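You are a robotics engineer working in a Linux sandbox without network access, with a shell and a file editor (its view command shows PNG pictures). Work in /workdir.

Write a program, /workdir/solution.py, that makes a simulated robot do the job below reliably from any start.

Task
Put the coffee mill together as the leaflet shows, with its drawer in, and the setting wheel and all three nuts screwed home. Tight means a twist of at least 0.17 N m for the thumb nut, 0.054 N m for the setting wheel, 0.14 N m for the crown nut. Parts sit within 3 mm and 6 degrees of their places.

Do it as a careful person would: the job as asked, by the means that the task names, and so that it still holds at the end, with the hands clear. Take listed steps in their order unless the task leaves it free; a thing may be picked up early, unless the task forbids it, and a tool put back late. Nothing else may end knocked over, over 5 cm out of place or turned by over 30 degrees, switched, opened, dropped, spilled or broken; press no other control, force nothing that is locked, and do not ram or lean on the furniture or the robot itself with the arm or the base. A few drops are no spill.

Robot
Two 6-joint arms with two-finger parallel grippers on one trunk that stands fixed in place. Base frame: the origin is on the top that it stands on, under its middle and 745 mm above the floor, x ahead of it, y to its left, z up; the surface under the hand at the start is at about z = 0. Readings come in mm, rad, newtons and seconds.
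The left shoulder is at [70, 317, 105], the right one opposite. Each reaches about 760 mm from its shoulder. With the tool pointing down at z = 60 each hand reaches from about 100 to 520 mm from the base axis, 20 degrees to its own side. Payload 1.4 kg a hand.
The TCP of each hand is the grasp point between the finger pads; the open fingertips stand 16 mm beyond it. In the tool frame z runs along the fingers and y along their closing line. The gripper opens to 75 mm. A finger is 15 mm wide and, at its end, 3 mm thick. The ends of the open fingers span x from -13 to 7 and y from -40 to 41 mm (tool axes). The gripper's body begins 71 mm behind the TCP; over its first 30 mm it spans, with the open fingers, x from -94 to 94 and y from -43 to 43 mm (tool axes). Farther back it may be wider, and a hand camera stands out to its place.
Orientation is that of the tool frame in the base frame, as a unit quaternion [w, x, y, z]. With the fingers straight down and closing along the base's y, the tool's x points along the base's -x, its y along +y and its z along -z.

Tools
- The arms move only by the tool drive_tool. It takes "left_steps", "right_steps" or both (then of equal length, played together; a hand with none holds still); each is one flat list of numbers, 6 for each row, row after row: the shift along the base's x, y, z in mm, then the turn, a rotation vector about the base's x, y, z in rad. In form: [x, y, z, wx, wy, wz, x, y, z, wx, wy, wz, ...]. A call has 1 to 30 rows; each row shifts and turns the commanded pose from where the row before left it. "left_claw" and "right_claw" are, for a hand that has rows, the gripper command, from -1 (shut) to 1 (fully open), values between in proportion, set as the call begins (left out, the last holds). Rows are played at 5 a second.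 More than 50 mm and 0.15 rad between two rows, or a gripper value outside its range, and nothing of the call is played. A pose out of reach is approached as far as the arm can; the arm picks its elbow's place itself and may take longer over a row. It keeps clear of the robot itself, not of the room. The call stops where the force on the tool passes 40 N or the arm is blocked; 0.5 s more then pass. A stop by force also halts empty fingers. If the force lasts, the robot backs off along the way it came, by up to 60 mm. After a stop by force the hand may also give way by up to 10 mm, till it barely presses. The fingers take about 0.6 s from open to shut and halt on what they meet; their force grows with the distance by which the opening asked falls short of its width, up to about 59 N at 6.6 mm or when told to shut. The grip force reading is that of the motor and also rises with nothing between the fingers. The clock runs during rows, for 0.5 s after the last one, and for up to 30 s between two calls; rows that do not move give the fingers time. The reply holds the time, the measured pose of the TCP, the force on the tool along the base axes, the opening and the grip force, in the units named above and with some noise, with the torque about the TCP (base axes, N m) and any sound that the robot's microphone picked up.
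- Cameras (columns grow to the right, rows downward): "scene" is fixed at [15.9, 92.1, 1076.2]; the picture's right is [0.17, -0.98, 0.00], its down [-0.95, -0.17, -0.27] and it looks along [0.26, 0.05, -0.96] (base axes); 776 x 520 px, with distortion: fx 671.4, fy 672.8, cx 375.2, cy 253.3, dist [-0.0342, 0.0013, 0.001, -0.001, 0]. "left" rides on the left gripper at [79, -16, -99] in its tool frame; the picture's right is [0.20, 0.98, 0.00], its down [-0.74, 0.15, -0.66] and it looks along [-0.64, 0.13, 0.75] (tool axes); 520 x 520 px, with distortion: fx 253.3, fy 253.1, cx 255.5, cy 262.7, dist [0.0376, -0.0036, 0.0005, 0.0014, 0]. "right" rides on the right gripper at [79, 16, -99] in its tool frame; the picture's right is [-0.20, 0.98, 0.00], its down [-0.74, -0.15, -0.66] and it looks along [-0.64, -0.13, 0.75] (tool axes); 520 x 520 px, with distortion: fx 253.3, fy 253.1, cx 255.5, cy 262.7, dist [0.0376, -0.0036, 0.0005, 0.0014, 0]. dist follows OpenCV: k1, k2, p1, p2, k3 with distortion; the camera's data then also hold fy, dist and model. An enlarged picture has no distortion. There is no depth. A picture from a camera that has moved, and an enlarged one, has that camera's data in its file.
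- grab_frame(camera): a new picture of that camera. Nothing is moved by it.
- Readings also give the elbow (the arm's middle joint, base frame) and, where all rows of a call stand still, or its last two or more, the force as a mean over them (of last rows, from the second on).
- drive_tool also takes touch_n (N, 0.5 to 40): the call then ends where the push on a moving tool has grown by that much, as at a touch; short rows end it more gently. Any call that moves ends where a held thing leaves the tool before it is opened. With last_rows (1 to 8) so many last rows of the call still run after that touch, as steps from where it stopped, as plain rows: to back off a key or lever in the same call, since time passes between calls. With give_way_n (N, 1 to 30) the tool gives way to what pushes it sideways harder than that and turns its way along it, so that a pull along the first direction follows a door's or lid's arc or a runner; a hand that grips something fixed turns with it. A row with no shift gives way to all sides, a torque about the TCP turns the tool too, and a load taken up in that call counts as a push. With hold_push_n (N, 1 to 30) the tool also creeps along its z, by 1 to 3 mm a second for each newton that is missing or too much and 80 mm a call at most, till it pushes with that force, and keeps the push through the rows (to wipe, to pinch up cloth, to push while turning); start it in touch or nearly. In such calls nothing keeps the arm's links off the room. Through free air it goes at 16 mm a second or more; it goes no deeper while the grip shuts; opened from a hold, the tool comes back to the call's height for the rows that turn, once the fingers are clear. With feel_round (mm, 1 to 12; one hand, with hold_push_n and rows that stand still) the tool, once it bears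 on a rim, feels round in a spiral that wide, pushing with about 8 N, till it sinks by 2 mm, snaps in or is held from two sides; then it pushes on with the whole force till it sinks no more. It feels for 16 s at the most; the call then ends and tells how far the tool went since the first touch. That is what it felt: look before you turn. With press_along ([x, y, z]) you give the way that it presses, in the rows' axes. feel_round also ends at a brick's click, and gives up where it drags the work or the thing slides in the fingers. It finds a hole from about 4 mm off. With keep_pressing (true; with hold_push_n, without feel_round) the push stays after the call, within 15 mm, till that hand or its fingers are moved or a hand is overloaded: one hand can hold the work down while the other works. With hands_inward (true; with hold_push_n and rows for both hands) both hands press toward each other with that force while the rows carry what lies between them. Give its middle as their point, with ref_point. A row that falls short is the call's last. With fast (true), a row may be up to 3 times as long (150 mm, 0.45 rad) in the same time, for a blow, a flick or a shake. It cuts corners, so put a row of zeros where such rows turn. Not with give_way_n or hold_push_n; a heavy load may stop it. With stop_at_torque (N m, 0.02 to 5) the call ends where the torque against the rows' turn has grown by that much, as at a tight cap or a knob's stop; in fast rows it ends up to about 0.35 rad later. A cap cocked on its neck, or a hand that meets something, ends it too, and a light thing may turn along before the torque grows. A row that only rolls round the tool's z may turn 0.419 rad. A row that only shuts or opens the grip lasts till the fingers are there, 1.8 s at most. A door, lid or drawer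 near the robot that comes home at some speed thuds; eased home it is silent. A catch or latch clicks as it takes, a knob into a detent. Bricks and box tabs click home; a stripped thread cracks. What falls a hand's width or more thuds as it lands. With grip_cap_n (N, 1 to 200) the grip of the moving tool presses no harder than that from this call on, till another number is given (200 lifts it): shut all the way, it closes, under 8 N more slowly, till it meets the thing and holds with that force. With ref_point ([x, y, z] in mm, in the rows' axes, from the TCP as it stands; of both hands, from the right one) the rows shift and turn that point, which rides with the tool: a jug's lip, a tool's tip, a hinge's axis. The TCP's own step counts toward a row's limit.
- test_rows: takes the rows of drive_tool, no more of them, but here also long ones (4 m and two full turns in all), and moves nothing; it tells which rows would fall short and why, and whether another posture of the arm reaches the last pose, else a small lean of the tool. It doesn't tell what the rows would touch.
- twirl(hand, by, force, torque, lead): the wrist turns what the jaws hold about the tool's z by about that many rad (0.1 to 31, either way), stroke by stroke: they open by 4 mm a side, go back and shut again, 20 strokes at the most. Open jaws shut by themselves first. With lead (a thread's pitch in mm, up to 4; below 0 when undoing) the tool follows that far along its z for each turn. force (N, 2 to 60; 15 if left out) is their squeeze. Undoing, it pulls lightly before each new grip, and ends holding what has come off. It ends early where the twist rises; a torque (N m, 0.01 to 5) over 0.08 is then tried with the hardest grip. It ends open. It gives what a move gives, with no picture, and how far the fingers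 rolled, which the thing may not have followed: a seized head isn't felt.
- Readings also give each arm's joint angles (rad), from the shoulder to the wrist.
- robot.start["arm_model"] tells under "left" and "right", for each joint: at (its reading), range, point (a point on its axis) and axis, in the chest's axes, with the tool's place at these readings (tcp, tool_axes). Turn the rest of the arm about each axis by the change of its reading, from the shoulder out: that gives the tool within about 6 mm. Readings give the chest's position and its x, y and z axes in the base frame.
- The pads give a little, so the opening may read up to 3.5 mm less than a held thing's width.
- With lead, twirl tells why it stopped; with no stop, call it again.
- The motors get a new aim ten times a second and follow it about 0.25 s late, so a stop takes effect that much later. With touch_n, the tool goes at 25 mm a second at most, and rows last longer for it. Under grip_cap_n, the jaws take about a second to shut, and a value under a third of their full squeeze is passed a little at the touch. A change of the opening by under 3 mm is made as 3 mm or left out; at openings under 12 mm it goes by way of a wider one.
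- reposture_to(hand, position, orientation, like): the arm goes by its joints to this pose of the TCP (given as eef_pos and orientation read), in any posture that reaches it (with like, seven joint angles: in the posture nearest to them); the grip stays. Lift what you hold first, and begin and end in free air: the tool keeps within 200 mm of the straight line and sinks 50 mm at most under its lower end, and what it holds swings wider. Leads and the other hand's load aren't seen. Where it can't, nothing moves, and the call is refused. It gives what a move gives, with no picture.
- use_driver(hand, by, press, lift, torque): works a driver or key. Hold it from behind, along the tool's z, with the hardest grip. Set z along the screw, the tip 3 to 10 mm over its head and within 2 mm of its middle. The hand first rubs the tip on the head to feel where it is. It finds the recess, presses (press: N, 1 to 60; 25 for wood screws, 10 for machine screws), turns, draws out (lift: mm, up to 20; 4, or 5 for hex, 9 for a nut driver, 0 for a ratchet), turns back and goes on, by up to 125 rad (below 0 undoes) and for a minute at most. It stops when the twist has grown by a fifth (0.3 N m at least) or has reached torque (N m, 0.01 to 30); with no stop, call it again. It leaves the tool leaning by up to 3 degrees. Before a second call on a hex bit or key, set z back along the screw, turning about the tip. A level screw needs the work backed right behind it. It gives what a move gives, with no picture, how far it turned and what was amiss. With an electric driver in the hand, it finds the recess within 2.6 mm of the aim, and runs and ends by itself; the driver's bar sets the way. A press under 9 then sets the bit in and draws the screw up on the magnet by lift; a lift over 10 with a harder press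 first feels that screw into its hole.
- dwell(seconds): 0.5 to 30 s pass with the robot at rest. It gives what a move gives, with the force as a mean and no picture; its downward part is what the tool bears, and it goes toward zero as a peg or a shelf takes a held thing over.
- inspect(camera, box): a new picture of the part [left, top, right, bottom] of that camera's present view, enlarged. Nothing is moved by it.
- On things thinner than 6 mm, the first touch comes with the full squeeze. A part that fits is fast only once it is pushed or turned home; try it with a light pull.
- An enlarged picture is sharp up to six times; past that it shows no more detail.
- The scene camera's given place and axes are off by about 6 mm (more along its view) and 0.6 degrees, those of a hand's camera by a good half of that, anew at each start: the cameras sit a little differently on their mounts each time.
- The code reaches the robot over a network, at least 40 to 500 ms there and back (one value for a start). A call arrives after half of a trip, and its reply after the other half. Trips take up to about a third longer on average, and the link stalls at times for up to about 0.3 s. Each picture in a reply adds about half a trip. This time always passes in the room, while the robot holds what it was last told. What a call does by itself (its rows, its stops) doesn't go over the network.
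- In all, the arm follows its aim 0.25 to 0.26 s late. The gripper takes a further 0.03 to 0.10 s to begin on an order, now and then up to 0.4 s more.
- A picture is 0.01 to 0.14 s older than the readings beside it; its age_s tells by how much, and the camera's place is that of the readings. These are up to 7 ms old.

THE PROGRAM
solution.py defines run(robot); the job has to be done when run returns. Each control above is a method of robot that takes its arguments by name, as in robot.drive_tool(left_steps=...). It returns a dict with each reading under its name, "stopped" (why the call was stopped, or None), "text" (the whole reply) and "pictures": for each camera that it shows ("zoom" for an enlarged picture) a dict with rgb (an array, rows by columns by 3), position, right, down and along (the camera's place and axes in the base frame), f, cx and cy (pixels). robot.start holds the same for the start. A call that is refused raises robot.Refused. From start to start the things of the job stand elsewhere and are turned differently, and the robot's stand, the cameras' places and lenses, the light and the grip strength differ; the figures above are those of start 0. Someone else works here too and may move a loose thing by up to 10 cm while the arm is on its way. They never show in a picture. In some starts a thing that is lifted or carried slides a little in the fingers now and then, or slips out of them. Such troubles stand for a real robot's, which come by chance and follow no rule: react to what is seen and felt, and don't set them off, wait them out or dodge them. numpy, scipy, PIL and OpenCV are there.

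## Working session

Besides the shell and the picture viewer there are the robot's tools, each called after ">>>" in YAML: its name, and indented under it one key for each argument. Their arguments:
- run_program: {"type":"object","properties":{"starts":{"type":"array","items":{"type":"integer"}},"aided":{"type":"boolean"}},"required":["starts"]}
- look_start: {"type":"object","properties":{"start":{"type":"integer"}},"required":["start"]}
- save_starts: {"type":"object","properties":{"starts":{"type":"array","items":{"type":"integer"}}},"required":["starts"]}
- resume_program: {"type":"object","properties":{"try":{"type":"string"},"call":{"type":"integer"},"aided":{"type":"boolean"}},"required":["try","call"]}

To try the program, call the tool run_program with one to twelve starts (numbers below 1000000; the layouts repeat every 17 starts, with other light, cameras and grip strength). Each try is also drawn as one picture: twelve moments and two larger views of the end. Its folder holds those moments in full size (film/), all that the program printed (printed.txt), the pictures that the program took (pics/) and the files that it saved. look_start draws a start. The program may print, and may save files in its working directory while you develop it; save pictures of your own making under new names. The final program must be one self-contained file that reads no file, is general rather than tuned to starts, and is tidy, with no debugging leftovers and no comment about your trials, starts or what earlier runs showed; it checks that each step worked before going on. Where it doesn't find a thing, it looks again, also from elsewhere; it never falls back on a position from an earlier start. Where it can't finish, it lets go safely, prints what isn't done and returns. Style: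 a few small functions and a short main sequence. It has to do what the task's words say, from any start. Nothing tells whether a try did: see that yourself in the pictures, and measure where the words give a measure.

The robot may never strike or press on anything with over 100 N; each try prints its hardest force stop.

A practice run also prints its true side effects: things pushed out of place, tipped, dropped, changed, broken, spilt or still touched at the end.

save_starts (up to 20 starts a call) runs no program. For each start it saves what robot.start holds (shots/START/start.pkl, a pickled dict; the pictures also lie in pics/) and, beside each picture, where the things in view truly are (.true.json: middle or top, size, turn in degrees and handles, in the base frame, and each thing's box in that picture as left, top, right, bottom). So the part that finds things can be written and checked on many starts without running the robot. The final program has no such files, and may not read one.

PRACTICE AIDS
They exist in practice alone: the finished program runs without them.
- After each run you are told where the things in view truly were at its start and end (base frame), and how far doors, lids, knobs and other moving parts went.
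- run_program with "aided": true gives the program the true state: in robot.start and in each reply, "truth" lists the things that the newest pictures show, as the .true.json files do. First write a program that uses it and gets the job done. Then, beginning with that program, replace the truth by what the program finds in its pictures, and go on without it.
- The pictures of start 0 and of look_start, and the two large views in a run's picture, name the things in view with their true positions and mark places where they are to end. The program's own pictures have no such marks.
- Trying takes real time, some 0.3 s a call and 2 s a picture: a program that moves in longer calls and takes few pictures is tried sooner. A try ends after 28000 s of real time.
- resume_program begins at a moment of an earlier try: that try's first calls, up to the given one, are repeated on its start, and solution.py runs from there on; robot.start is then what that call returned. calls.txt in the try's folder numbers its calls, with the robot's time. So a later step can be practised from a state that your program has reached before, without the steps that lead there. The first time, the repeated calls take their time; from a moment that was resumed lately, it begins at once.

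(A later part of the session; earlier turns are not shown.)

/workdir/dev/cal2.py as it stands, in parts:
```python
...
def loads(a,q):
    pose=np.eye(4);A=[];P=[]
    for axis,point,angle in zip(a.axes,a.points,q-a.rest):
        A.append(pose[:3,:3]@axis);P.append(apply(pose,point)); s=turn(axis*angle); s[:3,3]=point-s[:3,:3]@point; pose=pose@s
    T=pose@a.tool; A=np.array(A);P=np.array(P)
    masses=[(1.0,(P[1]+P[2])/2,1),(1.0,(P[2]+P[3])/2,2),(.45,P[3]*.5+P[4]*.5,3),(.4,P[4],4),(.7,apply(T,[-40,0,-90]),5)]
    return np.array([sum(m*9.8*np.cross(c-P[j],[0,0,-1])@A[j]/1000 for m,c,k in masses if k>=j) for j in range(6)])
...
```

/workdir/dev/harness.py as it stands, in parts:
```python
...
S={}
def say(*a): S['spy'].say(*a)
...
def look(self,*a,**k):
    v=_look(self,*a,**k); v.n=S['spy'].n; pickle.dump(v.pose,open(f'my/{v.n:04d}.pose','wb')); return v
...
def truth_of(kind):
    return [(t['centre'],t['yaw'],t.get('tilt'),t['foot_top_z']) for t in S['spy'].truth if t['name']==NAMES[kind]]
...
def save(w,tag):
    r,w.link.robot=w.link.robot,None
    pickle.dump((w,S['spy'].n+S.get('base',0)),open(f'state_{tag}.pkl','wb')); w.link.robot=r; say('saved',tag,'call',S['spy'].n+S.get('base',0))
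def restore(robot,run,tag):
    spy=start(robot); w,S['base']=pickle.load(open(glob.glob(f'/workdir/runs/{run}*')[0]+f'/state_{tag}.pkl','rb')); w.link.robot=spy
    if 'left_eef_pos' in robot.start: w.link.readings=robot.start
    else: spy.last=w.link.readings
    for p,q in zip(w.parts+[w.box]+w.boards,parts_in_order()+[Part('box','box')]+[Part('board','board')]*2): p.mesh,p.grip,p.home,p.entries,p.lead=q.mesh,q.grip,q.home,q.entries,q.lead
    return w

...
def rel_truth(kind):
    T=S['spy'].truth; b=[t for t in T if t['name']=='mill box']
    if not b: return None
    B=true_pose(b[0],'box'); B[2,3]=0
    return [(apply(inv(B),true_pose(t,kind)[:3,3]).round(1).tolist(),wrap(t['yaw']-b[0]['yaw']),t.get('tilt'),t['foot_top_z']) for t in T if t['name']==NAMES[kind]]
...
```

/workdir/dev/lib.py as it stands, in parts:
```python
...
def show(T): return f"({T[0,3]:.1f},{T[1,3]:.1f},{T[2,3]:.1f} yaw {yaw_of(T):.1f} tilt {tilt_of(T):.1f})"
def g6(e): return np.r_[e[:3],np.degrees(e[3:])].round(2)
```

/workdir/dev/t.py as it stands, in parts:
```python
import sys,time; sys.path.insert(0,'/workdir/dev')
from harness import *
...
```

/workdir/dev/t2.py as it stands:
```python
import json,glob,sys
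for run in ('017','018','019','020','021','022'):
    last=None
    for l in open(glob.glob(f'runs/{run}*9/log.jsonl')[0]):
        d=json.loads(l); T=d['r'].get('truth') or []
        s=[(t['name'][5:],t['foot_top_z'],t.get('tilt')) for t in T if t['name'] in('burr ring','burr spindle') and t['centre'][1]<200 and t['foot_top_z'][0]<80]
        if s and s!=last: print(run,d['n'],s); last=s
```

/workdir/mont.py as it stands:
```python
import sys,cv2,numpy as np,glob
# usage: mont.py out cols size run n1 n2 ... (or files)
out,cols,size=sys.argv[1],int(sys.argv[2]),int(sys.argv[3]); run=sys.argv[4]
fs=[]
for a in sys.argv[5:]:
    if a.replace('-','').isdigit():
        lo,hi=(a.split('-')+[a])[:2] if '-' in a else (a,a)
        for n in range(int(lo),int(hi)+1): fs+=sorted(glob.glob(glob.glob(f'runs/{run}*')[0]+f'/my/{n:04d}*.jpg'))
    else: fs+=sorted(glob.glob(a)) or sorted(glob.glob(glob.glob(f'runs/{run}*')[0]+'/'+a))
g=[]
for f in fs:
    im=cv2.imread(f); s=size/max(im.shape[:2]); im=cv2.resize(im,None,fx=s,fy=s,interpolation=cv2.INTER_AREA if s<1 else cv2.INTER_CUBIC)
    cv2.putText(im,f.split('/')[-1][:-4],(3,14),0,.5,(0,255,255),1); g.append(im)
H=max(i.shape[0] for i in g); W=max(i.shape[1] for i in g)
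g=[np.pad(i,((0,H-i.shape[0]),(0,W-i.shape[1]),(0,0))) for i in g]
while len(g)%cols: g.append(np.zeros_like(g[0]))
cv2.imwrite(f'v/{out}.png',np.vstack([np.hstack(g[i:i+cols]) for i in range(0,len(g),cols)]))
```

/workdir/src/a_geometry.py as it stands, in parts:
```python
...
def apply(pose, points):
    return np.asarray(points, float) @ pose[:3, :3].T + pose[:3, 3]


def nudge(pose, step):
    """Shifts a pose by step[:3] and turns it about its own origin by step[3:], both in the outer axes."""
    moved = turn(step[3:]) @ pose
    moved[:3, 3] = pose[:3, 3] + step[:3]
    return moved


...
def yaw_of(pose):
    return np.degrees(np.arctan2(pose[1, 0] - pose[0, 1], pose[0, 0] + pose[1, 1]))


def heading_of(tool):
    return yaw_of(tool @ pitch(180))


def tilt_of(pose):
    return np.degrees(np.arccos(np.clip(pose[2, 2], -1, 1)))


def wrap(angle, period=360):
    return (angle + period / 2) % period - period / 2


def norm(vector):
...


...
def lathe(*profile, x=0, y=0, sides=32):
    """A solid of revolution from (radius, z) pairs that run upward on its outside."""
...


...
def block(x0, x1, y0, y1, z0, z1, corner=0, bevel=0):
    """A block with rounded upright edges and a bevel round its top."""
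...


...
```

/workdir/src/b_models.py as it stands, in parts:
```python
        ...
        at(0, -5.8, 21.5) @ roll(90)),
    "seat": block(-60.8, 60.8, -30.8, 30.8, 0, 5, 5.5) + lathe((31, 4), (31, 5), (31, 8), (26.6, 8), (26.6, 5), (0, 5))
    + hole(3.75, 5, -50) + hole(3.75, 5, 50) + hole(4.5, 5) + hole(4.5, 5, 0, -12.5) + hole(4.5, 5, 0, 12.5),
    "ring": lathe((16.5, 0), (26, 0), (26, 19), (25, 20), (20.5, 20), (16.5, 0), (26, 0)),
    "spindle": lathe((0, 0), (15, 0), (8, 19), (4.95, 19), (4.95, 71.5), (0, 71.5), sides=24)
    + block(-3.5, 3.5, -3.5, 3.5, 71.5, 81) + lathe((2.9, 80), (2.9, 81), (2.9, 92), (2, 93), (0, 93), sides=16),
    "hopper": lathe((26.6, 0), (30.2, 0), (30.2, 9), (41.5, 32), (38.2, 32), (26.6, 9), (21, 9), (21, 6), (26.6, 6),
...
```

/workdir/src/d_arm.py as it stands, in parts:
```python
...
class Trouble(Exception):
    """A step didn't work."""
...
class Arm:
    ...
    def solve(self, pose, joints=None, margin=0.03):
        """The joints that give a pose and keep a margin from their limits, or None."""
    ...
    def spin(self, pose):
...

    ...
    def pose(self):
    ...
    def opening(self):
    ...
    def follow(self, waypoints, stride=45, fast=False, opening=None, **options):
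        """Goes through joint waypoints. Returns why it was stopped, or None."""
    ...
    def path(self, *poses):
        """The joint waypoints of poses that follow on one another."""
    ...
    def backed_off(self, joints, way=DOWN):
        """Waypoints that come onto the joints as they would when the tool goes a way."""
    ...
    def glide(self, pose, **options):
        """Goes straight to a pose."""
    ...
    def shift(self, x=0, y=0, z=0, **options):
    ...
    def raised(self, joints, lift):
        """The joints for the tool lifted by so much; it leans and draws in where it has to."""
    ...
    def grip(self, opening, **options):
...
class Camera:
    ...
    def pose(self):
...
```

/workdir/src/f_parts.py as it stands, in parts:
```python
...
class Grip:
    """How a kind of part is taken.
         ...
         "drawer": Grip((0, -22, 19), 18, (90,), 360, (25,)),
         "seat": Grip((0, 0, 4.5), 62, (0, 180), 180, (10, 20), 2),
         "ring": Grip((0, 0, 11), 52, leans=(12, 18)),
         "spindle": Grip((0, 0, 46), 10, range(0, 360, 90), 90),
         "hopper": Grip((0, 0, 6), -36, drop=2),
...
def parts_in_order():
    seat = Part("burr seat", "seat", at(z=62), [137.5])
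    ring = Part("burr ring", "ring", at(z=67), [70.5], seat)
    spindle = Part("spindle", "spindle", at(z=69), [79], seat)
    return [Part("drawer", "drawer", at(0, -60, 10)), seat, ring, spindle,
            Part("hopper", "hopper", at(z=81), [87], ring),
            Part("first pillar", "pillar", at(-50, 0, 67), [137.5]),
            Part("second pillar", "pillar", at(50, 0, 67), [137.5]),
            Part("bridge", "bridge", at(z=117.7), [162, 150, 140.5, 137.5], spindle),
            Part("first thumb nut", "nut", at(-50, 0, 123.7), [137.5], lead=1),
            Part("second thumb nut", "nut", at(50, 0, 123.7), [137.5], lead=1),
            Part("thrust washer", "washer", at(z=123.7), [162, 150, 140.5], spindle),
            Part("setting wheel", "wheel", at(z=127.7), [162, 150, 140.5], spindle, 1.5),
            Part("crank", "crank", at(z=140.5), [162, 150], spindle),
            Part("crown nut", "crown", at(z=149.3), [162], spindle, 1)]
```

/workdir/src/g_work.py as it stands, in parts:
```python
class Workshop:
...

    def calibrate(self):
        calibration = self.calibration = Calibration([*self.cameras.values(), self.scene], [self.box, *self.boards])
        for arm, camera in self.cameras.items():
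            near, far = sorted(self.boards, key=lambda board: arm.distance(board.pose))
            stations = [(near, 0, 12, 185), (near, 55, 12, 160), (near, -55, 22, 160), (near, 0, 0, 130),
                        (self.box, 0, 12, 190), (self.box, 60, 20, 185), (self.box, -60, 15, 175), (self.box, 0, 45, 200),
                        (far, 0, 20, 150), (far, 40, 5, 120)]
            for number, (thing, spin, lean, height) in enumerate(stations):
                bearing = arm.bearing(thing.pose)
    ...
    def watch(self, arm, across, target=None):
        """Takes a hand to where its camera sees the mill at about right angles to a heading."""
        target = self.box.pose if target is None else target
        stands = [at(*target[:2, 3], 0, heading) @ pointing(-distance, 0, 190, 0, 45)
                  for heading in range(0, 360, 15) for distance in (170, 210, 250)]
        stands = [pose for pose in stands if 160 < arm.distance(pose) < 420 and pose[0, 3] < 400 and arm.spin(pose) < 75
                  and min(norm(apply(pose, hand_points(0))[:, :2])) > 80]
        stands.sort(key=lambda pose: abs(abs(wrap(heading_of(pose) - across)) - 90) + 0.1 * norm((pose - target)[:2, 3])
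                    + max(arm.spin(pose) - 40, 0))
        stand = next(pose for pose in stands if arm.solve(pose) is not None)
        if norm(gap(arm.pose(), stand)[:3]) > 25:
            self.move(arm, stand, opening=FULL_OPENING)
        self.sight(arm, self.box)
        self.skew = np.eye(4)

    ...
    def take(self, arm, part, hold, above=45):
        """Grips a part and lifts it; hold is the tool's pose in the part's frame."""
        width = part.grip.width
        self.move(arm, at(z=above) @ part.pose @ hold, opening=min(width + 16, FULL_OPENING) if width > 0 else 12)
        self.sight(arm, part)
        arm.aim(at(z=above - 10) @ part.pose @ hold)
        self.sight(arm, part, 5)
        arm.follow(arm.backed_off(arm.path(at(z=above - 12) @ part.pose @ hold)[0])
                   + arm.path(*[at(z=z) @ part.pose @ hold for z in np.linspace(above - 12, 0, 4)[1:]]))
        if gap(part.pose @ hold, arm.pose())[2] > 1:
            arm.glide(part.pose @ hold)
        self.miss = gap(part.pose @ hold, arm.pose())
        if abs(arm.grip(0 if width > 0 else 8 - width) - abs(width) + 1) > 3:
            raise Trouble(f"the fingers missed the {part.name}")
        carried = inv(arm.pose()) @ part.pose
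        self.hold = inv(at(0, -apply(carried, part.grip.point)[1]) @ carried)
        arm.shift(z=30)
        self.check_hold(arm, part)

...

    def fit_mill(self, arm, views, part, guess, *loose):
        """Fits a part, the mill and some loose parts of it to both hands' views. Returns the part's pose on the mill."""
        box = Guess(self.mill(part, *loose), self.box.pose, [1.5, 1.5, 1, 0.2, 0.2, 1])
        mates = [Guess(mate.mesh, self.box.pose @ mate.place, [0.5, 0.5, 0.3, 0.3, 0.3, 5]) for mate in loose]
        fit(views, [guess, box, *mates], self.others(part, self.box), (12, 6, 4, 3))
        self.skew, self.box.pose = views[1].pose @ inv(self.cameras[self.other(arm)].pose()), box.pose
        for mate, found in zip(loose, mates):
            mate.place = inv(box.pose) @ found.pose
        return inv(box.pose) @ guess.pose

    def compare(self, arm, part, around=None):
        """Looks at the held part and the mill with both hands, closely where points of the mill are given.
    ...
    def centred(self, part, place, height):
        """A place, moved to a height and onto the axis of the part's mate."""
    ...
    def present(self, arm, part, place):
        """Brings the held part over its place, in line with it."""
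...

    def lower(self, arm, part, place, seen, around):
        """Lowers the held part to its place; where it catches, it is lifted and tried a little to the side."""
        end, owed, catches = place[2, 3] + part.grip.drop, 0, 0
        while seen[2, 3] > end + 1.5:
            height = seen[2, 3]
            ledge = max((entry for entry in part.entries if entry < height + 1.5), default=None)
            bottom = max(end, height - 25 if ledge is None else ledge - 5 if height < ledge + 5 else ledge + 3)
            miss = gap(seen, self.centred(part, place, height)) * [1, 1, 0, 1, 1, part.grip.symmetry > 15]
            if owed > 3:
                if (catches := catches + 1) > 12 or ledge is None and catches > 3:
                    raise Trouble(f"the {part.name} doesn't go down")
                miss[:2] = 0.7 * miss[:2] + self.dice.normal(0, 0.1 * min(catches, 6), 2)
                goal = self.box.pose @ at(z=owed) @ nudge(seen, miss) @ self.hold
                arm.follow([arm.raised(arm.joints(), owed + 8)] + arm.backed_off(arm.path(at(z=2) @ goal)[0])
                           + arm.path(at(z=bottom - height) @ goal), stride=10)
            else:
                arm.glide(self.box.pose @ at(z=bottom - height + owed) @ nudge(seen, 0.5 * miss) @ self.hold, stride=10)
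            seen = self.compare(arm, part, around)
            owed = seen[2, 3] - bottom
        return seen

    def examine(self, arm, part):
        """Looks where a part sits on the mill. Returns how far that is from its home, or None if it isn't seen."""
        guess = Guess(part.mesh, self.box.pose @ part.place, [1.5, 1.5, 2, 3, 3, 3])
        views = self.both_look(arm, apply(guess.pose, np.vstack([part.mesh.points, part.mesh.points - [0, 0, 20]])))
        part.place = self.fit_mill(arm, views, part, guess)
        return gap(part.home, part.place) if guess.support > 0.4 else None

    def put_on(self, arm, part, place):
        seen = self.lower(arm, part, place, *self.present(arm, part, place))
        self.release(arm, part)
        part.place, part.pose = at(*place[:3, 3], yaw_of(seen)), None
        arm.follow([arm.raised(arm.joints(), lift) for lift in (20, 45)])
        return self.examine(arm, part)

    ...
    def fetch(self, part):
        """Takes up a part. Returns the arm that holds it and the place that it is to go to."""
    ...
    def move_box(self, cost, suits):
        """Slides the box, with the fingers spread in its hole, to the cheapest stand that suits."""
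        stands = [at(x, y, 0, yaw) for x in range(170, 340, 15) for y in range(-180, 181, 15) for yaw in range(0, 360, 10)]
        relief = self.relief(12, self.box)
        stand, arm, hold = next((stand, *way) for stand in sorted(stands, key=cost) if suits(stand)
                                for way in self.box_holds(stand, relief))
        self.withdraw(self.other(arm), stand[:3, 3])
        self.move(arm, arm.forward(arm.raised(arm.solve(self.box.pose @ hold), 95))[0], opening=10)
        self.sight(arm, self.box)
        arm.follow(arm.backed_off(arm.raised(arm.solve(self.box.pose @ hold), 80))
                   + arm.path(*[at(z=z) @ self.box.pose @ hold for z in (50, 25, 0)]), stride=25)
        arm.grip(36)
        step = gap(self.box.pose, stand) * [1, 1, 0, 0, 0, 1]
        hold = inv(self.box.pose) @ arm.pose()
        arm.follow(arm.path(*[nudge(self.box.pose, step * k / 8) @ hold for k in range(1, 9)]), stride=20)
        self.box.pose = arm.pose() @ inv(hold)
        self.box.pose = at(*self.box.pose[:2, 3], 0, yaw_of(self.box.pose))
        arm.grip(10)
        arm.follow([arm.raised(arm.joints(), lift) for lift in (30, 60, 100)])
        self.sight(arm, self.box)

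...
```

View /workdir/v/a.png

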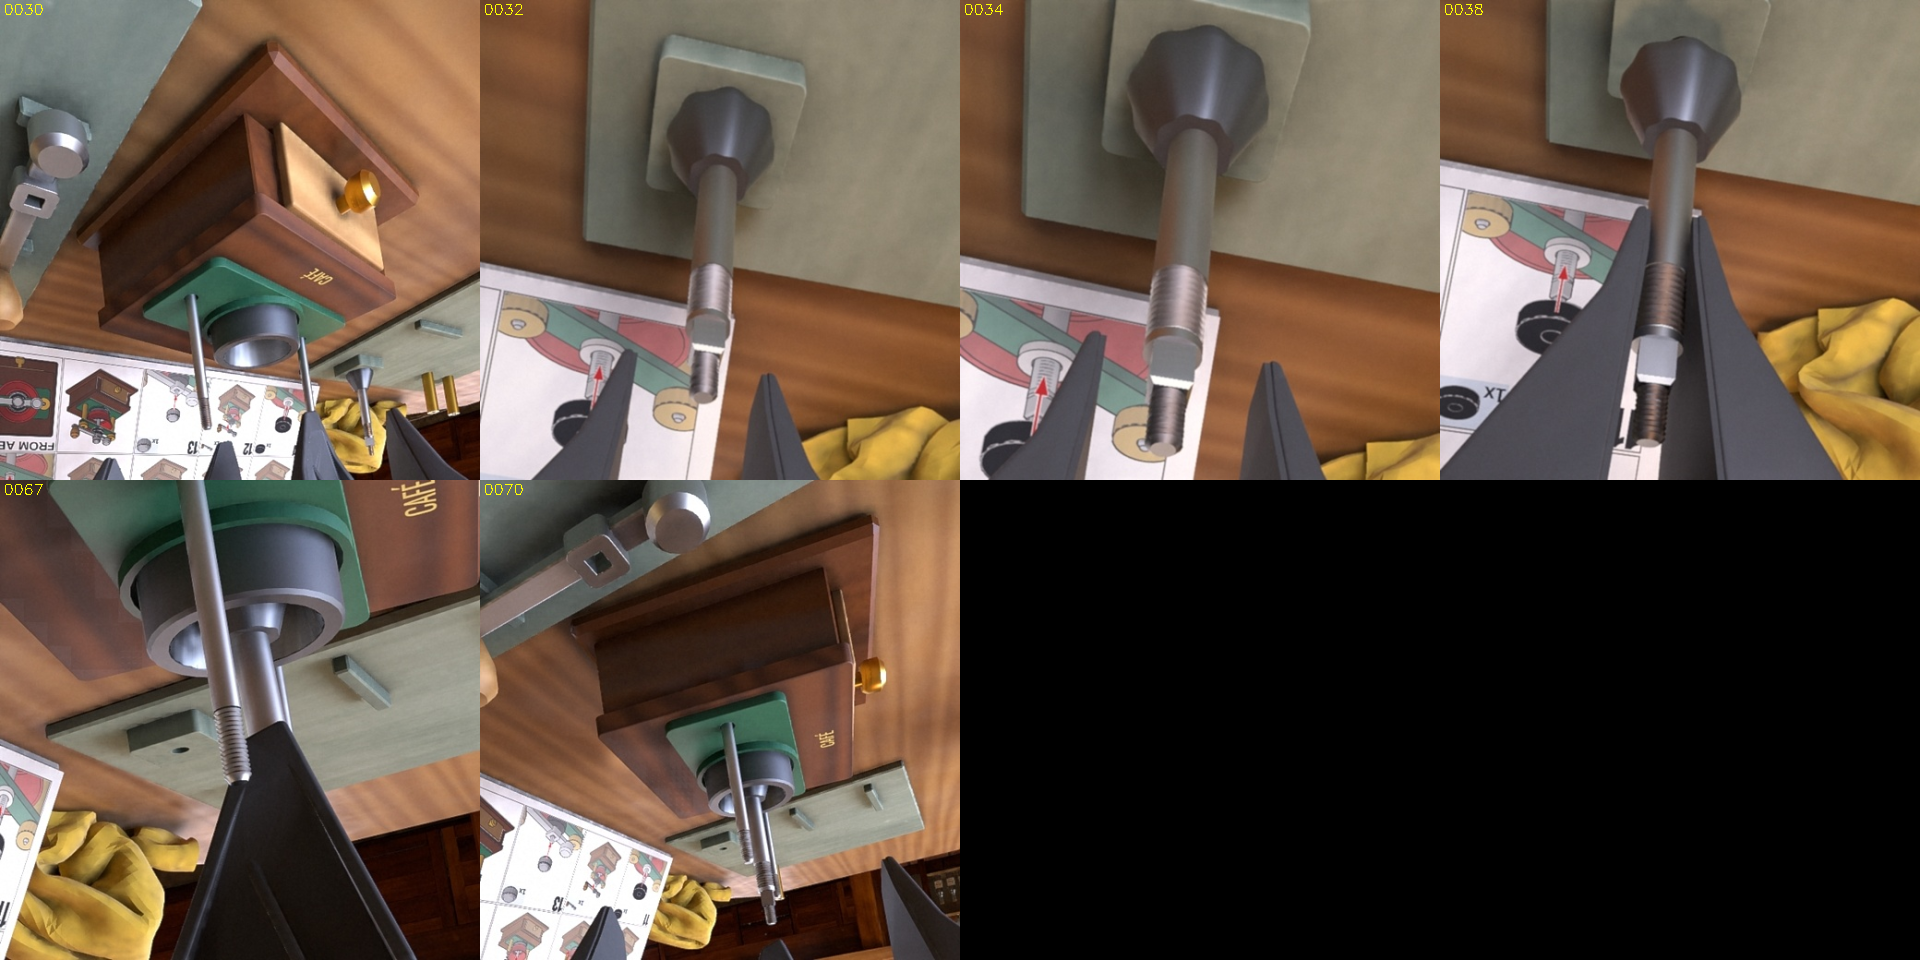

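```bash
cd /workdir; python3 - <<'E'
p='src/g_work.py'; s=open(p).read()
a=s.index("    def lower("); b=s.index("    def examine(")
s=s[:a]+'''    def feel(self, arm, miss):
        """Rubs the held part to and fro over the spot that lies a step away, till it sinks in."""
        spot = arm.pose()[:3, 3] + miss
        for count in range(8):
            step = 2 * (spot - arm.pose()[:3, 3])[:2] + self.dice.normal(0, 0.7, 2)
            arm.shift(*step * min(1, 3 / norm(step)))
            if arm.pose()[2, 3] < spot[2] - 1.2:
                return count + 1

    def lower(self, arm, part, place, seen, around):
        """Lowers the held part to its place, and feels for the way where it catches."""
        end, owed, stalls = place[2, 3] + part.grip.drop, 0, 0
        while (height := seen[2, 3]) > end + 1.5:
            ledge = max((entry for entry in part.entries if entry < height + 1.2), default=None)
            bottom = max(end - 1, height - 25 if ledge is None else ledge - 5 if height < ledge + 5 else ledge + 3)
            miss = gap(seen, self.centred(part, place, height)) * [1, 1, 0, 1, 1, part.grip.symmetry > 15]
            if stalls > 5:
                raise Trouble(f"the {part.name} doesn't go down")
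            if owed > 2.5:
                self.feel(arm, self.box.pose[:3, :3] @ miss[:3])
            else:
                arm.glide(self.box.pose @ at(z=bottom - height + owed) @ nudge(seen, 0.5 * miss) @ self.hold, stride=10)
            seen = self.compare(arm, part, around)
            owed, stalls = seen[2, 3] - bottom, stalls + 1 if seen[2, 3] > height - 1 else 0
        return seen

    def press_home(self, arm, part, place, seen, around):
        """Pushes a tight part down, harder and harder, and eases off again."""
        pushed, top = 0, seen[2, 3]
        while seen[2, 3] > place[2, 3] + 0.8 and pushed < 48:
            pushed += 6
            if arm.shift(z=-6):
                pushed = 0
                break
            seen = self.compare(arm, part, around)
        arm.shift(z=pushed)
        return seen

'''+s[b:]
s=s.replace('''        seen = self.lower(arm, part, place, *self.present(arm, part, place))
''','''        seen, around = self.present(arm, part, place)
        seen = self.lower(arm, part, place, seen, around)
        if part.kind == "ring":
            seen = self.press_home(arm, part, place, seen, around)
''')
s=s.replace('''                    + max(arm.spin(pose) - 40, 0))''','''                    + max(arm.spin(pose) - 40, 0) + 3 * max(28 - abs(wrap(heading_of(pose) - yaw_of(self.box.pose), 180)), 0))''')
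s=s.replace('''        arm.follow(arm.backed_off(arm.raised(arm.solve(self.box.pose @ hold), 80))
                   + arm.path(*[at(z=z) @ self.box.pose @ hold for z in (50, 25, 0)]), stride=25)''','''        joints = arm.path(self.box.pose @ hold)[0]
        arm.follow(arm.backed_off(arm.raised(joints, 80)) + [arm.raised(joints, 50), arm.raised(joints, 25), joints], stride=25)''')
open(p,'w').write(s)
p='src/f_parts.py'; s=open(p).read()
s=s.replace("180, (10, 20), 2)","180, (10, 20), 6)").replace('leans=(12, 18))','leans=(12, 18), drop=1.5)').replace('Grip((0, 0, 46), 10, range(0, 360, 90), 90)','Grip((0, 0, 46), 10)')
s=s.replace("[70.5], seat","[71], seat").replace("at(z=69), [79]","at(z=69), [77]").replace("[162, 150, 140.5","[162, 151, 141").replace("[162, 150]","[162, 151]")
open(p,'w').write(s)
p='src/b_models.py'; s=open(p).read()
s=s.replace('''lathe((0, 0), (15, 0), (8, 19), (4.95, 19), (4.95, 71.5), (0, 71.5), sides=24)
    + block(-3.5, 3.5, -3.5, 3.5, 71.5, 81) + lathe((2.9, 80), (2.9, 81), (2.9, 92), (2, 93), (0, 93), sides=16)''','''lathe((0, 0), (15, 0), (8, 19), (4.95, 19), (4.95, 71), (4, 72), (0, 72), sides=24)
    + block(-3.5, 3.5, -3.5, 3.5, 72, 82) + lathe((2.9, 81), (2.9, 82), (2.9, 92), (2, 93), (0, 93), sides=16)''')
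s=s.replace("lathe((31, 4), (31, 5), (31, 8), (26.6, 8), (26.6, 5), (0, 5))","lathe((30.5, 4), (30.5, 5), (30.5, 9), (28.3, 9), (26.3, 7), (26.3, 5), (0, 5))")
open(p,'w').write(s)
E
cat > solution.py <<'E'
import sys; sys.path.insert(0,'/workdir/dev')
from harness import *
def run(robot):
    w=restore(robot,'022_start9','near'); L,R=w.arms
    S['quiet']=('fit_mill','sight','check_hold','calibrate')
    for p in w.parts[1:4]:
        say('==',p.name)
        arm,place=w.fetch(p); say(arm.side,'miss',g6(w.miss),arm.opening(),round(heading_of(w.hold)),round(180-tilt_of(w.hold)))
        r=w.put_on(arm,p,place); say('put',r if r is None else g6(r),rel_truth(p.kind),show(w.box.pose),truth_of('box'))
        save(w,p.name.replace(' ','_'))
    for z in (95,125,150):
        for a in w.arms: w.cameras[a].look(apply(w.box.pose,[[0,0,z-15],[0,0,z+15]]),3)
    p=w.parts[4]; arm,place=w.fetch(p); say(arm.side,'miss',g6(w.miss),arm.opening(),round(heading_of(w.hold)),round(180-tilt_of(w.hold)))
    seen,around=w.present(arm,p,place); w.kept=(arm,place,seen,around); save(w,'hopperheld')
E
```

```text
(no output)
```

>>> resume_program:
  try: "022_start9"
  call: 118
  aided: true

```text
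start 9: the program crashed; ended at 388 s after 100 calls; force stops 0; side effects: cm seat is still touched; picture: runs/023_start9/film.png
truly, at the start (base frame, mm): mill box middle [298.0, 214.0, 69.0], turned -80.0 degrees; grounds drawer middle [275.0, 508.0, 29.0], turned -87.0 degrees; burr seat middle [288.0, 375.0, 21.0], turned 3.0 degrees; burr ring middle [417.0, 449.0, 18.0], turned -87.0 degrees; burr spindle middle [426.0, 374.0, 64.0], turned -87.0 degrees; bean hopper middle [424.0, -169.0, 24.0], turned -89.0 degrees; brass pillar middle [417.0, 551.0, 33.0], turned -87.0 degrees; brass pillar middle [419.0, 506.0, 33.0], turned -87.0 degrees; bearing bridge middle [392.0, -79.0, 19.0], turned 1.0 degrees; thrust washer middle [257.0, -81.0, 18.0], turned -89.0 degrees; mill crank middle [330.0, -17.0, 34.0], turned 1.0 degrees; thumb nut middle [243.0, -142.0, 14.0], turned -89.0 degrees; thumb nut middle [244.0, -197.0, 14.0], turned -89.0 degrees; setting wheel middle [308.0, -136.0, 13.0], turned -89.0 degrees; crown nut middle [309.0, -196.0, 17.0], turned -89.0 degrees; crank board middle [343.0, -105.0, 8.0], turned -89.0 degrees
truly, at the end (base frame, mm): mill box middle [198.0, 134.0, 69.0], turned -100.0 degrees; grounds drawer middle [184.0, 136.0, 31.0], turned -100.0 degrees; burr seat middle [206.0, 132.0, 87.0], turned -100.0 degrees; burr ring middle [417.0, 449.0, 18.0], turned -87.0 degrees; burr spindle middle [426.0, 374.0, 64.0], turned -87.0 degrees; bean hopper middle [424.0, -169.0, 24.0], turned -89.0 degrees; brass pillar middle [417.0, 551.0, 33.0], turned -87.0 degrees; brass pillar middle [419.0, 506.0, 33.0], turned -87.0 degrees; bearing bridge middle [392.0, -79.0, 19.0], turned 1.0 degrees;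 thrust washer middle [257.0, -81.0, 18.0], turned -89.0 degrees; mill crank middle [330.0, -17.0, 34.0], turned 1.0 degrees; thumb nut middle [243.0, -142.0, 14.0], turned -89.0 degrees; thumb nut middle [244.0, -197.0, 14.0], turned -89.0 degrees; setting wheel middle [308.0, -136.0, 13.0], turned -89.0 degrees; crown nut middle [309.0, -196.0, 17.0], turned -89.0 degrees; crank board middle [343.0, -105.0, 8.0], turned -89.0 degrees
Traceback (most recent call last):
  File "solution.py", line 9, in run
    r=w.put_on(arm,p,place); say('put',r if r is None else g6(r),rel_truth(p.kind),show(w.box.pose),truth_of('box'))
  File "/workdir/src/g_work.py", line 278, in put_on
    seen = self.lower(arm, part, place, seen, around)
  File "/workdir/src/g_work.py", line 248, in lower
    raise Trouble(f"the {part.name} doesn't go down")
lib.Trouble: the burr seat doesn't go down
```

```bash
cd /workdir; cut -c1-200 runs/023_start9/out.txt | tail -18; cat > dev/forces.py <<'E'
import json,sys,glob
a,b=int(sys.argv[2]),int(sys.argv[3]); side=sys.argv[4] if len(sys.argv)>4 else 'left'
for l in open(glob.glob(f'/workdir/runs/{sys.argv[1]}*')[0]+'/log.jsonl'):
    d=json.loads(l); r=d['r']
    if a<=d['n']<=b and f'{side}_eef_pos' in r and d['name']!='inspect': print(d['n'],d['name'][:5],r[f'{side}_eef_pos'],r[f'{side}_force'],r[f'{side}_wrist_torque'],r[f'{side}_grip_width'])
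E
python3 dev/forces.py 023 26 56; python3 mont.py a 2 640 023 my/0099_fit.jpg my/0100_fit.jpg
```

```text
[0 t=267] == burr seat
[8 t=281] left miss [-0.84 -0.46 -1.79  0.03  0.09  0.19] 61.4 0 10
[14 t=297]     seen (-1.91,2.96,153.7) yaw 0.1 tilt 0.8
[17 t=301]     seen (-0.60,0.05,140.8) yaw -0.3 tilt 0.4
[20 t=304]     seen (-0.56,0.03,132.6) yaw -0.2 tilt 0.3
[23 t=307]     seen (0.09,-0.86,108.0) yaw -0.0 tilt 0.8
[26 t=310]     seen (0.14,-0.82,85.6) yaw -0.1 tilt 0.7
[30 t=314]     seen (-0.40,-0.43,83.9) yaw -0.1 tilt 0.3
[40 t=324]     seen (-0.38,-0.34,82.7) yaw -0.1 tilt 0.3
[50 t=334]     seen (-0.42,0.44,82.1) yaw 0.1 tilt 0.3
[60 t=345]     seen (-0.21,0.21,83.0) yaw -0.1 tilt 0.5
[70 t=355]     seen (-0.33,-0.05,83.0) yaw 0.0 tilt 0.5
[80 t=366]     seen (-0.06,-0.05,82.2) yaw -0.0 tilt 0.3
[90 t=376]     seen (0.48,-0.15,82.0) yaw 0.2 tilt 0.2
[100 t=387]     seen (0.45,-0.06,82.6) yaw 0.0 tilt 0.3
27 drive [202.6, 143.6, 98.9] [-1.5, -0.3, -0.5] [0.06, 0.03, 0.02] 61.4
28 drive [202.4, 143.3, 97.8] [-0.6, 0.7, -0.6] [0.04, -0.01, 0.03] 61.4
31 drive [202.9, 142.8, 96.7] [0.9, -1.2, -0.1] [0.02, 0.02, -0.01] 61.4
32 drive [203.2, 143.0, 96.8] [-0.8, -1.4, -1.7] [0.03, 0.02, 0.05] 61.4
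33 drive [203.0, 142.8, 96.8] [0.0, -0.2, -0.7] [-0.02, 0.05, -0.02] 61.4
34 drive [203.0, 142.8, 96.8] [0.4, -0.3, -1.5] [0.02, 0.02, -0.01] 61.4
35 drive [202.8, 142.8, 96.9] [0.5, -1.4, -1.8] [0.02, -0.01, 0.04] 61.4
36 drive [202.1, 142.9, 96.9] [1.0, 0.1, -0.5] [0.03, -0.03, -0.01] 61.4
37 drive [202.5, 143.3, 96.8] [1.3, -1.0, -0.4] [0.04, 0.03, 0.04] 61.4
38 drive [202.4, 143.2, 96.8] [0.1, -0.2, -1.0] [0.05, 0.03, 0.01] 61.4
41 drive [201.9, 142.4, 96.7] [0.3, 1.6, -2.2] [0.02, 0.05, -0.03] 61.4
42 drive [203.6, 143.3, 95.9] [-3.1, 0.4, -1.1] [0.02, -0.07, 0.07] 61.4
43 drive [202.5, 142.5, 96.2] [0.2, 0.6, -1.3] [0.02, 0.01, -0.02] 61.4
44 drive [202.6, 142.5, 96.3] [-0.5, 1.3, -1.9] [0.02, 0.01, 0.0] 61.4
45 drive [202.9, 142.6, 96.3] [-0.7, 1.1, -1.9] [0.02, 0.01, -0.02] 61.4
46 drive [202.9, 142.6, 96.3] [-0.7, 0.7, -1.0] [0.07, 0.04, 0.0] 61.4
47 drive [203.0, 142.6, 96.3] [0.1, 0.6, -1.7] [0.02, 0.05, 0.01] 61.4
48 drive [203.3, 143.3, 96.1] [0.4, -1.1, -0.4] [0.05, 0.04, -0.01] 61.4
51 drive [202.7, 142.6, 96.3] [0.2, -0.6, -1.4] [-0.04, 0.07, -0.01] 61.4
52 drive [202.7, 142.6, 96.3] [0.6, 0.7, -1.3] [-0.02, 0.0, -0.05] 61.4
53 drive [202.3, 142.3, 96.4] [1.6, -0.6, -0.6] [0.02, 0.01, -0.01] 61.4
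54 drive [202.4, 142.4, 96.4] [0.7, 0.2, -1.1] [-0.01, -0.01, -0.01] 61.4
55 drive [202.9, 142.8, 96.4] [0.4, -0.6, -1.0] [-0.03, 0.03, 0.01] 61.4
56 drive [202.7, 142.6, 96.5] [0.4, -0.2, -1.5] [-0.05, -0.01, 0.0] 61.4
```

View /workdir/v/a.png

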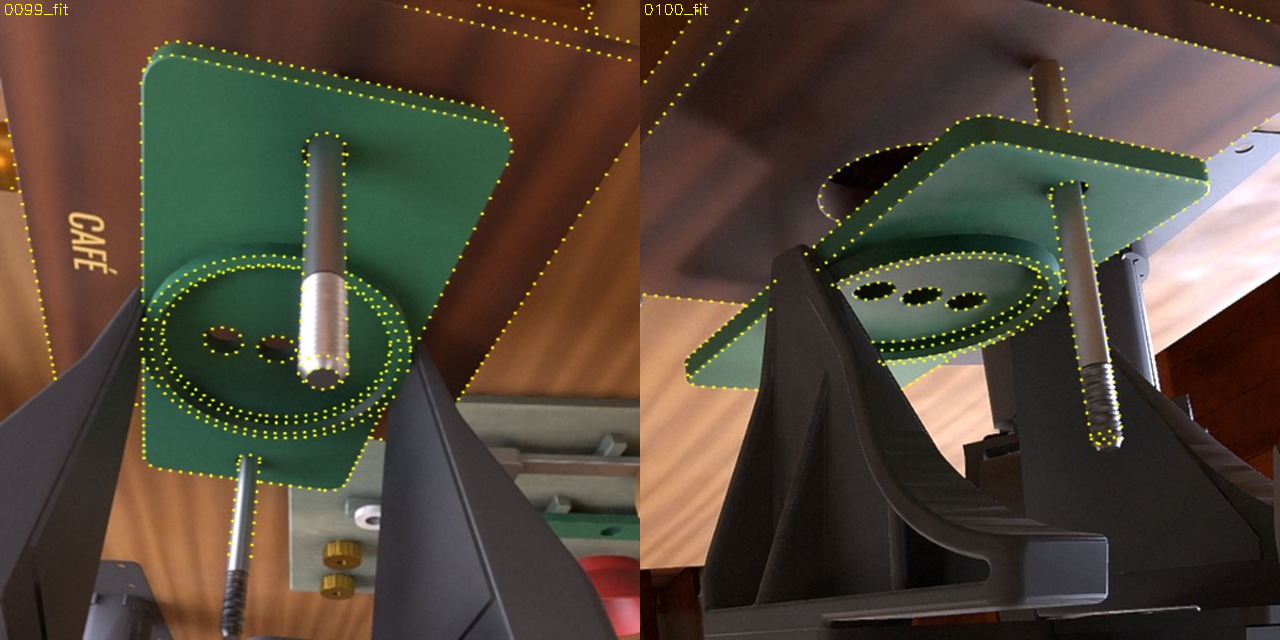

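```bash
cd /workdir; python3 - <<'E'
p='src/g_work.py'; s=open(p).read()
a=s.index("    def lower("); b=s.index("    def press_home(")
s=s[:a]+'''    def lower(self, arm, part, place, seen, around):
        """Lowers the held part to its place, and feels for the way where it catches."""
        end, aimed, stalls = place[2, 3] + part.grip.drop, seen[2, 3], 0
        while (height := seen[2, 3]) > end + 1.5:
            if stalls > 5:
                raise Trouble(f"the {part.name} doesn't go down")
            ledge = max((entry for entry in part.entries if entry < height + 1.2), default=-99)
            miss = gap(seen, self.centred(part, place, height)) * [1, 1, 0, 1, 1, part.grip.symmetry > 15]
            if height < ledge + 1.5 and height - aimed > 3:
                self.feel(arm, self.box.pose[:3, :3] @ miss[:3])
            else:
                bottom = max(end - 1, height - 20, ledge - 5 if height < ledge + 5 else ledge + 3) - stalls
                arm.glide(self.box.pose @ at(z=bottom - aimed) @ nudge(seen, 0.5 * miss) @ self.hold, stride=10)
                aimed = bottom
            seen = self.compare(arm, part, around)
            stalls = stalls + 1 if seen[2, 3] > height - 1 else 0
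        return seen

'''+s[b:]
open(p,'w').write(s)
E
```

```text
(no output)
```

>>> resume_program:
  try: "022_start9"
  call: 118
  aided: true

```text
start 9: the program crashed; ended at 456 s after 139 calls; force stops 0; side effects: cm hopper is still touched; picture: runs/024_start9/film.png
truly, at the start (base frame, mm): mill box middle [298.0, 214.0, 69.0], turned -80.0 degrees; grounds drawer middle [275.0, 508.0, 29.0], turned -87.0 degrees; burr seat middle [288.0, 375.0, 21.0], turned 3.0 degrees; burr ring middle [417.0, 449.0, 18.0], turned -87.0 degrees; burr spindle middle [426.0, 374.0, 64.0], turned -87.0 degrees; bean hopper middle [424.0, -169.0, 24.0], turned -89.0 degrees; brass pillar middle [417.0, 551.0, 33.0], turned -87.0 degrees; brass pillar middle [419.0, 506.0, 33.0], turned -87.0 degrees; bearing bridge middle [392.0, -79.0, 19.0], turned 1.0 degrees; thrust washer middle [257.0, -81.0, 18.0], turned -89.0 degrees; mill crank middle [330.0, -17.0, 34.0], turned 1.0 degrees; thumb nut middle [243.0, -142.0, 14.0], turned -89.0 degrees; thumb nut middle [244.0, -197.0, 14.0], turned -89.0 degrees; setting wheel middle [308.0, -136.0, 13.0], turned -89.0 degrees; crown nut middle [309.0, -196.0, 17.0], turned -89.0 degrees; crank board middle [343.0, -105.0, 8.0], turned -89.0 degrees
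truly, at the end (base frame, mm): mill box middle [198.0, 134.0, 69.0], turned -100.0 degrees; grounds drawer middle [184.0, 136.0, 31.0], turned -100.0 degrees; burr seat middle [207.0, 133.0, 67.0], turned -100.0 degrees; burr ring middle [207.0, 133.0, 79.0], turned 155.0 degrees; burr spindle middle [207.0, 133.0, 111.0], turned -162.0 degrees; bean hopper middle [206.0, 129.0, 137.0], turned -100.0 degrees; brass pillar middle [417.0, 551.0, 33.0], turned -87.0 degrees; brass pillar middle [419.0, 506.0, 33.0], turned -87.0 degrees; bearing bridge middle [392.0, -80.0, 19.0], turned 1.0 degrees; thrust washer middle [258.0, -82.0, 18.0], turned -89.0 degrees; mill crank middle [331.0, -18.0, 34.0], turned 1.0 degrees; thumb nut middle [243.0, -142.0, 14.0], turned -89.0 degrees; thumb nut middle [244.0, -197.0, 14.0], turned -89.0 degrees; setting wheel middle [308.0, -136.0, 13.0], turned -89.0 degrees; crown nut middle [309.0, -196.0, 17.0], turned -89.0 degrees; burr board middle [342.0, 450.0, 11.0], turned -87.0 degrees
Traceback (most recent call last):
  File "solution.py", line 14, in run
    seen,around=w.present(arm,p,place); w.kept=(arm,place,seen,around); save(w,'hopperheld')
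                ~~~~~~~~~^^^^^^^^^^^^^
  File "/workdir/src/g_work.py", line 223, in present
    self.watch(self.other(arm), heading_of(arm.pose()))
    ~~~~~~~~~~^^^^^^^^^^^^^^^^^^^^^^^^^^^^^^^^^^^^^^^^^
  File "/workdir/src/g_work.py", line 99, in watch
    stand = next(pose for pose in stands if arm.solve(pose) is not None)
StopIteration
```

```bash
cd /workdir; cut -c1-200 runs/024_start9/out.txt
```

```text
[0 t=267] == burr seat
[8 t=281] left miss [-0.85 -0.82 -1.61 -0.14  0.12  0.09] 61.4 0 10
[14 t=297]     seen (-2.84,2.76,153.2) yaw 0.1 tilt 0.7
[17 t=301]     seen (0.55,0.02,141.0) yaw -0.1 tilt 0.3
[20 t=304]     seen (-0.35,-0.73,132.7) yaw -0.2 tilt 0.7
[23 t=306]     seen (-0.40,-0.88,120.2) yaw -0.0 tilt 2.2
[26 t=309]     seen (0.15,-0.03,103.1) yaw 0.1 tilt 1.3
[29 t=312]     seen (-0.38,-0.48,84.1) yaw 0.1 tilt 1.0
[32 t=314]     seen (-0.73,-0.61,69.7) yaw -0.3 tilt 0.5
[35 t=317]     seen (-0.26,0.01,68.8) yaw -0.1 tilt 0.4
[39 t=320] put [-0.26 -0.    0.06 -0.17 -0.04 -0.09] [([-0.6, 0.5, 62.5], 0.0, 0, [62.0, 71.0])] (209.3,134.7,-0.9 yaw -100.2 tilt 0.7) [([198.0, 134.0, 69.0], -100.0, 0, [0.0, 138.0])]
[39 t=320] saved burr_seat call 157
[39 t=320] == burr ring
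[47 t=336] left miss [ 1.47 -0.13 -0.24 -0.05  0.14  0.26] 49.9 105 11
[51 t=343]     seen (-3.52,1.34,89.4) yaw -105.1 tilt 1.0 [-0.26 -0.   62.06]
[54 t=347]     seen (-0.74,1.24,78.8) yaw -104.9 tilt 0.9 [ 0.04  0.22 62.42]
[57 t=350]     seen (0.52,0.46,73.4) yaw -104.5 tilt 0.5 [-0.22  0.22 62.36]
[60 t=353]     seen (-0.58,1.07,75.1) yaw -105.0 tilt 0.8 [-0.35  0.13 62.06]
[63 t=356]     seen (0.69,-1.51,74.4) yaw -104.8 tilt 0.3 [ 0.08  0.37 62.45]
[66 t=359]     seen (0.04,0.37,74.1) yaw -105.0 tilt 0.1 [-0.37  0.07 61.98]
[69 t=362]     seen (-0.32,-0.13,68.9) yaw -104.8 tilt 0.1 [-0.23 -0.09 62.06]
[72 t=364]     seen (-0.30,-0.13,68.9) yaw -104.8 tilt 0.1 [-0.24 -0.09 62.07]
[75 t=367]     seen (-0.16,0.03,68.9) yaw -104.8 tilt 0.4 [-0.21 -0.08 62.09]
[78 t=369]     seen (0.12,0.26,68.9) yaw -104.9 tilt 1.1 [-0.11 -0.04 62.15]
[81 t=372]     seen (0.43,0.54,69.0) yaw -104.9 tilt 1.9 [ 0.03  0.04 62.21]
[84 t=374]     seen (0.52,0.60,67.4) yaw -104.9 tilt 2.7 [-0.81 -0.04 61.68]
[89 t=380] put [  -0.62    0.12    1.54    1.32    0.2  -105.01] [([-0.6, 0.5, 69.0], -105.0, 1, [68.0, 89.0])] (208.4,134.7,0.3 yaw -99.9 tilt 1.2) [([198.0, 134.0, 69.0], -100.0, 0, [0.0, 138.0])]
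[89 t=380] saved burr_ring call 207
[89 t=380] == spindle
[98 t=394] left miss [-0.89 -0.53 -1.19 -0.27 -0.15 -0.13] 9.1 103 14
[103 t=403]     seen (0.11,0.04,105.7) yaw -59.0 tilt 4.8 [-0.81 -0.04 61.68]
[107 t=407]     seen (-1.96,-0.80,83.4) yaw -59.9 tilt 0.8 [-0.81 -0.04 61.68]
[110 t=410]     seen (0.71,1.29,79.3) yaw -59.9 tilt 0.4 [-0.66  0.07 61.73]
[113 t=413]     seen (-0.55,-0.29,80.5) yaw -59.9 tilt 0.1 [-0.62  0.08 61.75]
[116 t=416]     seen (-2.05,-0.79,71.8) yaw -59.9 tilt 0.4 [-0.63  0.11 61.76]
[119 t=418]     seen (-1.93,-0.72,68.6) yaw -60.0 tilt 0.5 [-0.64  0.12 61.8 ]
[123 t=422] put [ -1.4   -0.06  -0.94  -0.37   0.   -60.4 ] [([-0.6, 0.5, 69.5], -62.0, 0, [59.0, 162.0])] (207.4,134.6,0.2 yaw -100.4 tilt 1.3) [([198.0, 134.0, 69.0], -100.0, 0, [0.0, 138.0])]
[123 t=422] saved spindle call 241
[138 t=451] right miss [ 0.64  1.19 -0.3  -0.07  0.2  -0.07] 34.2 104 14
```

```bash
cd /workdir; python3 dev/forces.py 018 17 30; echo; python3 dev/forces.py 024 64 88; sed -i "s/for run in .*/for run in ('024',):/" dev/t2.py; python3 dev/t2.py | head -12;  grep -A12 "burr ring" runs/018_start9/out.txt | cut -c1-120 | head -14; python3 mont.py a 3 600 024 my/0084.jpg my/0088.jpg my/0089.jpg my/012[5-9].jpg
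```

```text
19 drive [295.7, 109.6, 96.4] [3.4, -2.5, -1.2] [0.04, 0.01, 0.0] 51.0
22 drive [295.7, 110.7, 91.2] [0.1, -0.6, -0.9] [0.02, 0.01, 0.02] 51.0
25 drive [295.5, 110.2, 89.8] [-1.4, -0.2, -1.9] [0.03, 0.01, -0.01] 51.0
28 drive [295.7, 110.2, 90.2] [1.3, 0.1, -0.1] [-0.01, 0.03, -0.01] 62.1
29 drive [295.6, 109.6, 147.9] [-0.6, 1.6, -1.8] [-0.05, -0.01, -0.01] 62.1

64 drive [202.8, 140.2, 95.1] [0.3, -0.2, -0.2] [0.03, 0.03, 0.06] 49.9
67 drive [202.1, 140.7, 89.8] [-1.5, -0.8, 3.6] [0.06, -0.03, 0.01] 49.9
70 drive [202.2, 140.7, 89.6] [-0.5, -1.9, 8.4] [0.15, -0.05, -0.04] 49.9
73 drive [202.3, 140.6, 89.4] [-0.9, -1.8, 12.2] [0.16, 0.01, 0.01] 49.9
76 drive [202.3, 140.5, 89.1] [-1.4, 0.0, 17.4] [0.17, 0.0, -0.07] 49.9
79 drive [202.3, 140.4, 88.7] [-2.2, 1.7, 21.4] [0.07, 0.0, -0.04] 49.9
82 drive [202.0, 140.3, 86.5] [-2.1, 2.2, 23.2] [-0.01, 0.0, -0.06] 49.9
85 drive [202.4, 140.3, 89.9] [-2.4, 1.2, 1.1] [-0.1, -0.06, 0.0] 49.9
86 drive [202.5, 140.3, 89.9] [-0.9, 0.1, -0.8] [-0.02, 0.02, 0.03] 61.9
87 drive [203.0, 141.0, 131.1] [-2.8, 1.3, -2.4] [-0.04, -0.02, 0.03] 61.9
024 52 [('ring', [78.0, 99.0], 1)]
024 55 [('ring', [73.0, 94.0], 1)]
024 56 [('ring', [72.0, 93.0], 1)]
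024 58 [('ring', [74.0, 95.0], 1)]
024 61 [('ring', [75.0, 95.0], 0)]
024 62 [('ring', [74.0, 94.0], 0)]
024 63 [('ring', [73.0, 94.0], 0)]
024 64 [('ring', [74.0, 94.0], 0)]
024 67 [('ring', [69.0, 89.0], 0)]
024 76 [('ring', [68.0, 89.0], 1)]
024 79 [('ring', [68.0, 90.0], 2)]
024 82 [('ring', [67.0, 90.0], 2)]
[0 t=207] == burr ring
[8 t=221]   fit check_hold [8]  ring 0.75/671 (418.9,453.5,24.6 yaw -87.3 tilt 1.4)[ 0.4  0.6  0.2  0.  -0.4  0.1]
[8 t=221] miss [ 0.8  -0.81  1.71  0.11  0.3   0.26] 51.0 90.22149782676384 168.5747481949037
[12 t=229]     seen (-5.02,0.72,87.2) yaw -90.4 tilt 1.2
[15 t=232]     seen (-1.63,-1.27,76.2) yaw -89.9 tilt 0.1
[18 t=235]     seen (0.50,1.40,77.2) yaw -89.6 tilt 0.4
[21 t=238]     seen (-0.00,-0.18,75.6) yaw -89.9 tilt 0.2
[24 t=240]     seen (-0.62,0.20,70.3) yaw -90.0 tilt 0.2
[27 t=242]     seen (-0.26,0.09,68.8) yaw -89.9 tilt 0.2
[30 t=247] [([-0.3, -0.4, 67.0], -90.0, 0, [67.0, 87.0])] [([292.0, 104.0, 69.0], -99.0, 0, [0.0, 138.0])]
[30 t=247] saved burr_ring call 149
[30 t=247] == spindle
[38 t=260]   fit check_hold [38]  spindle 0.70/259 (427.2,378.6,44.2 yaw -87.7 tilt 0.9)[-0.   0.4  0.8 -0.   0.1 -0.1]
```

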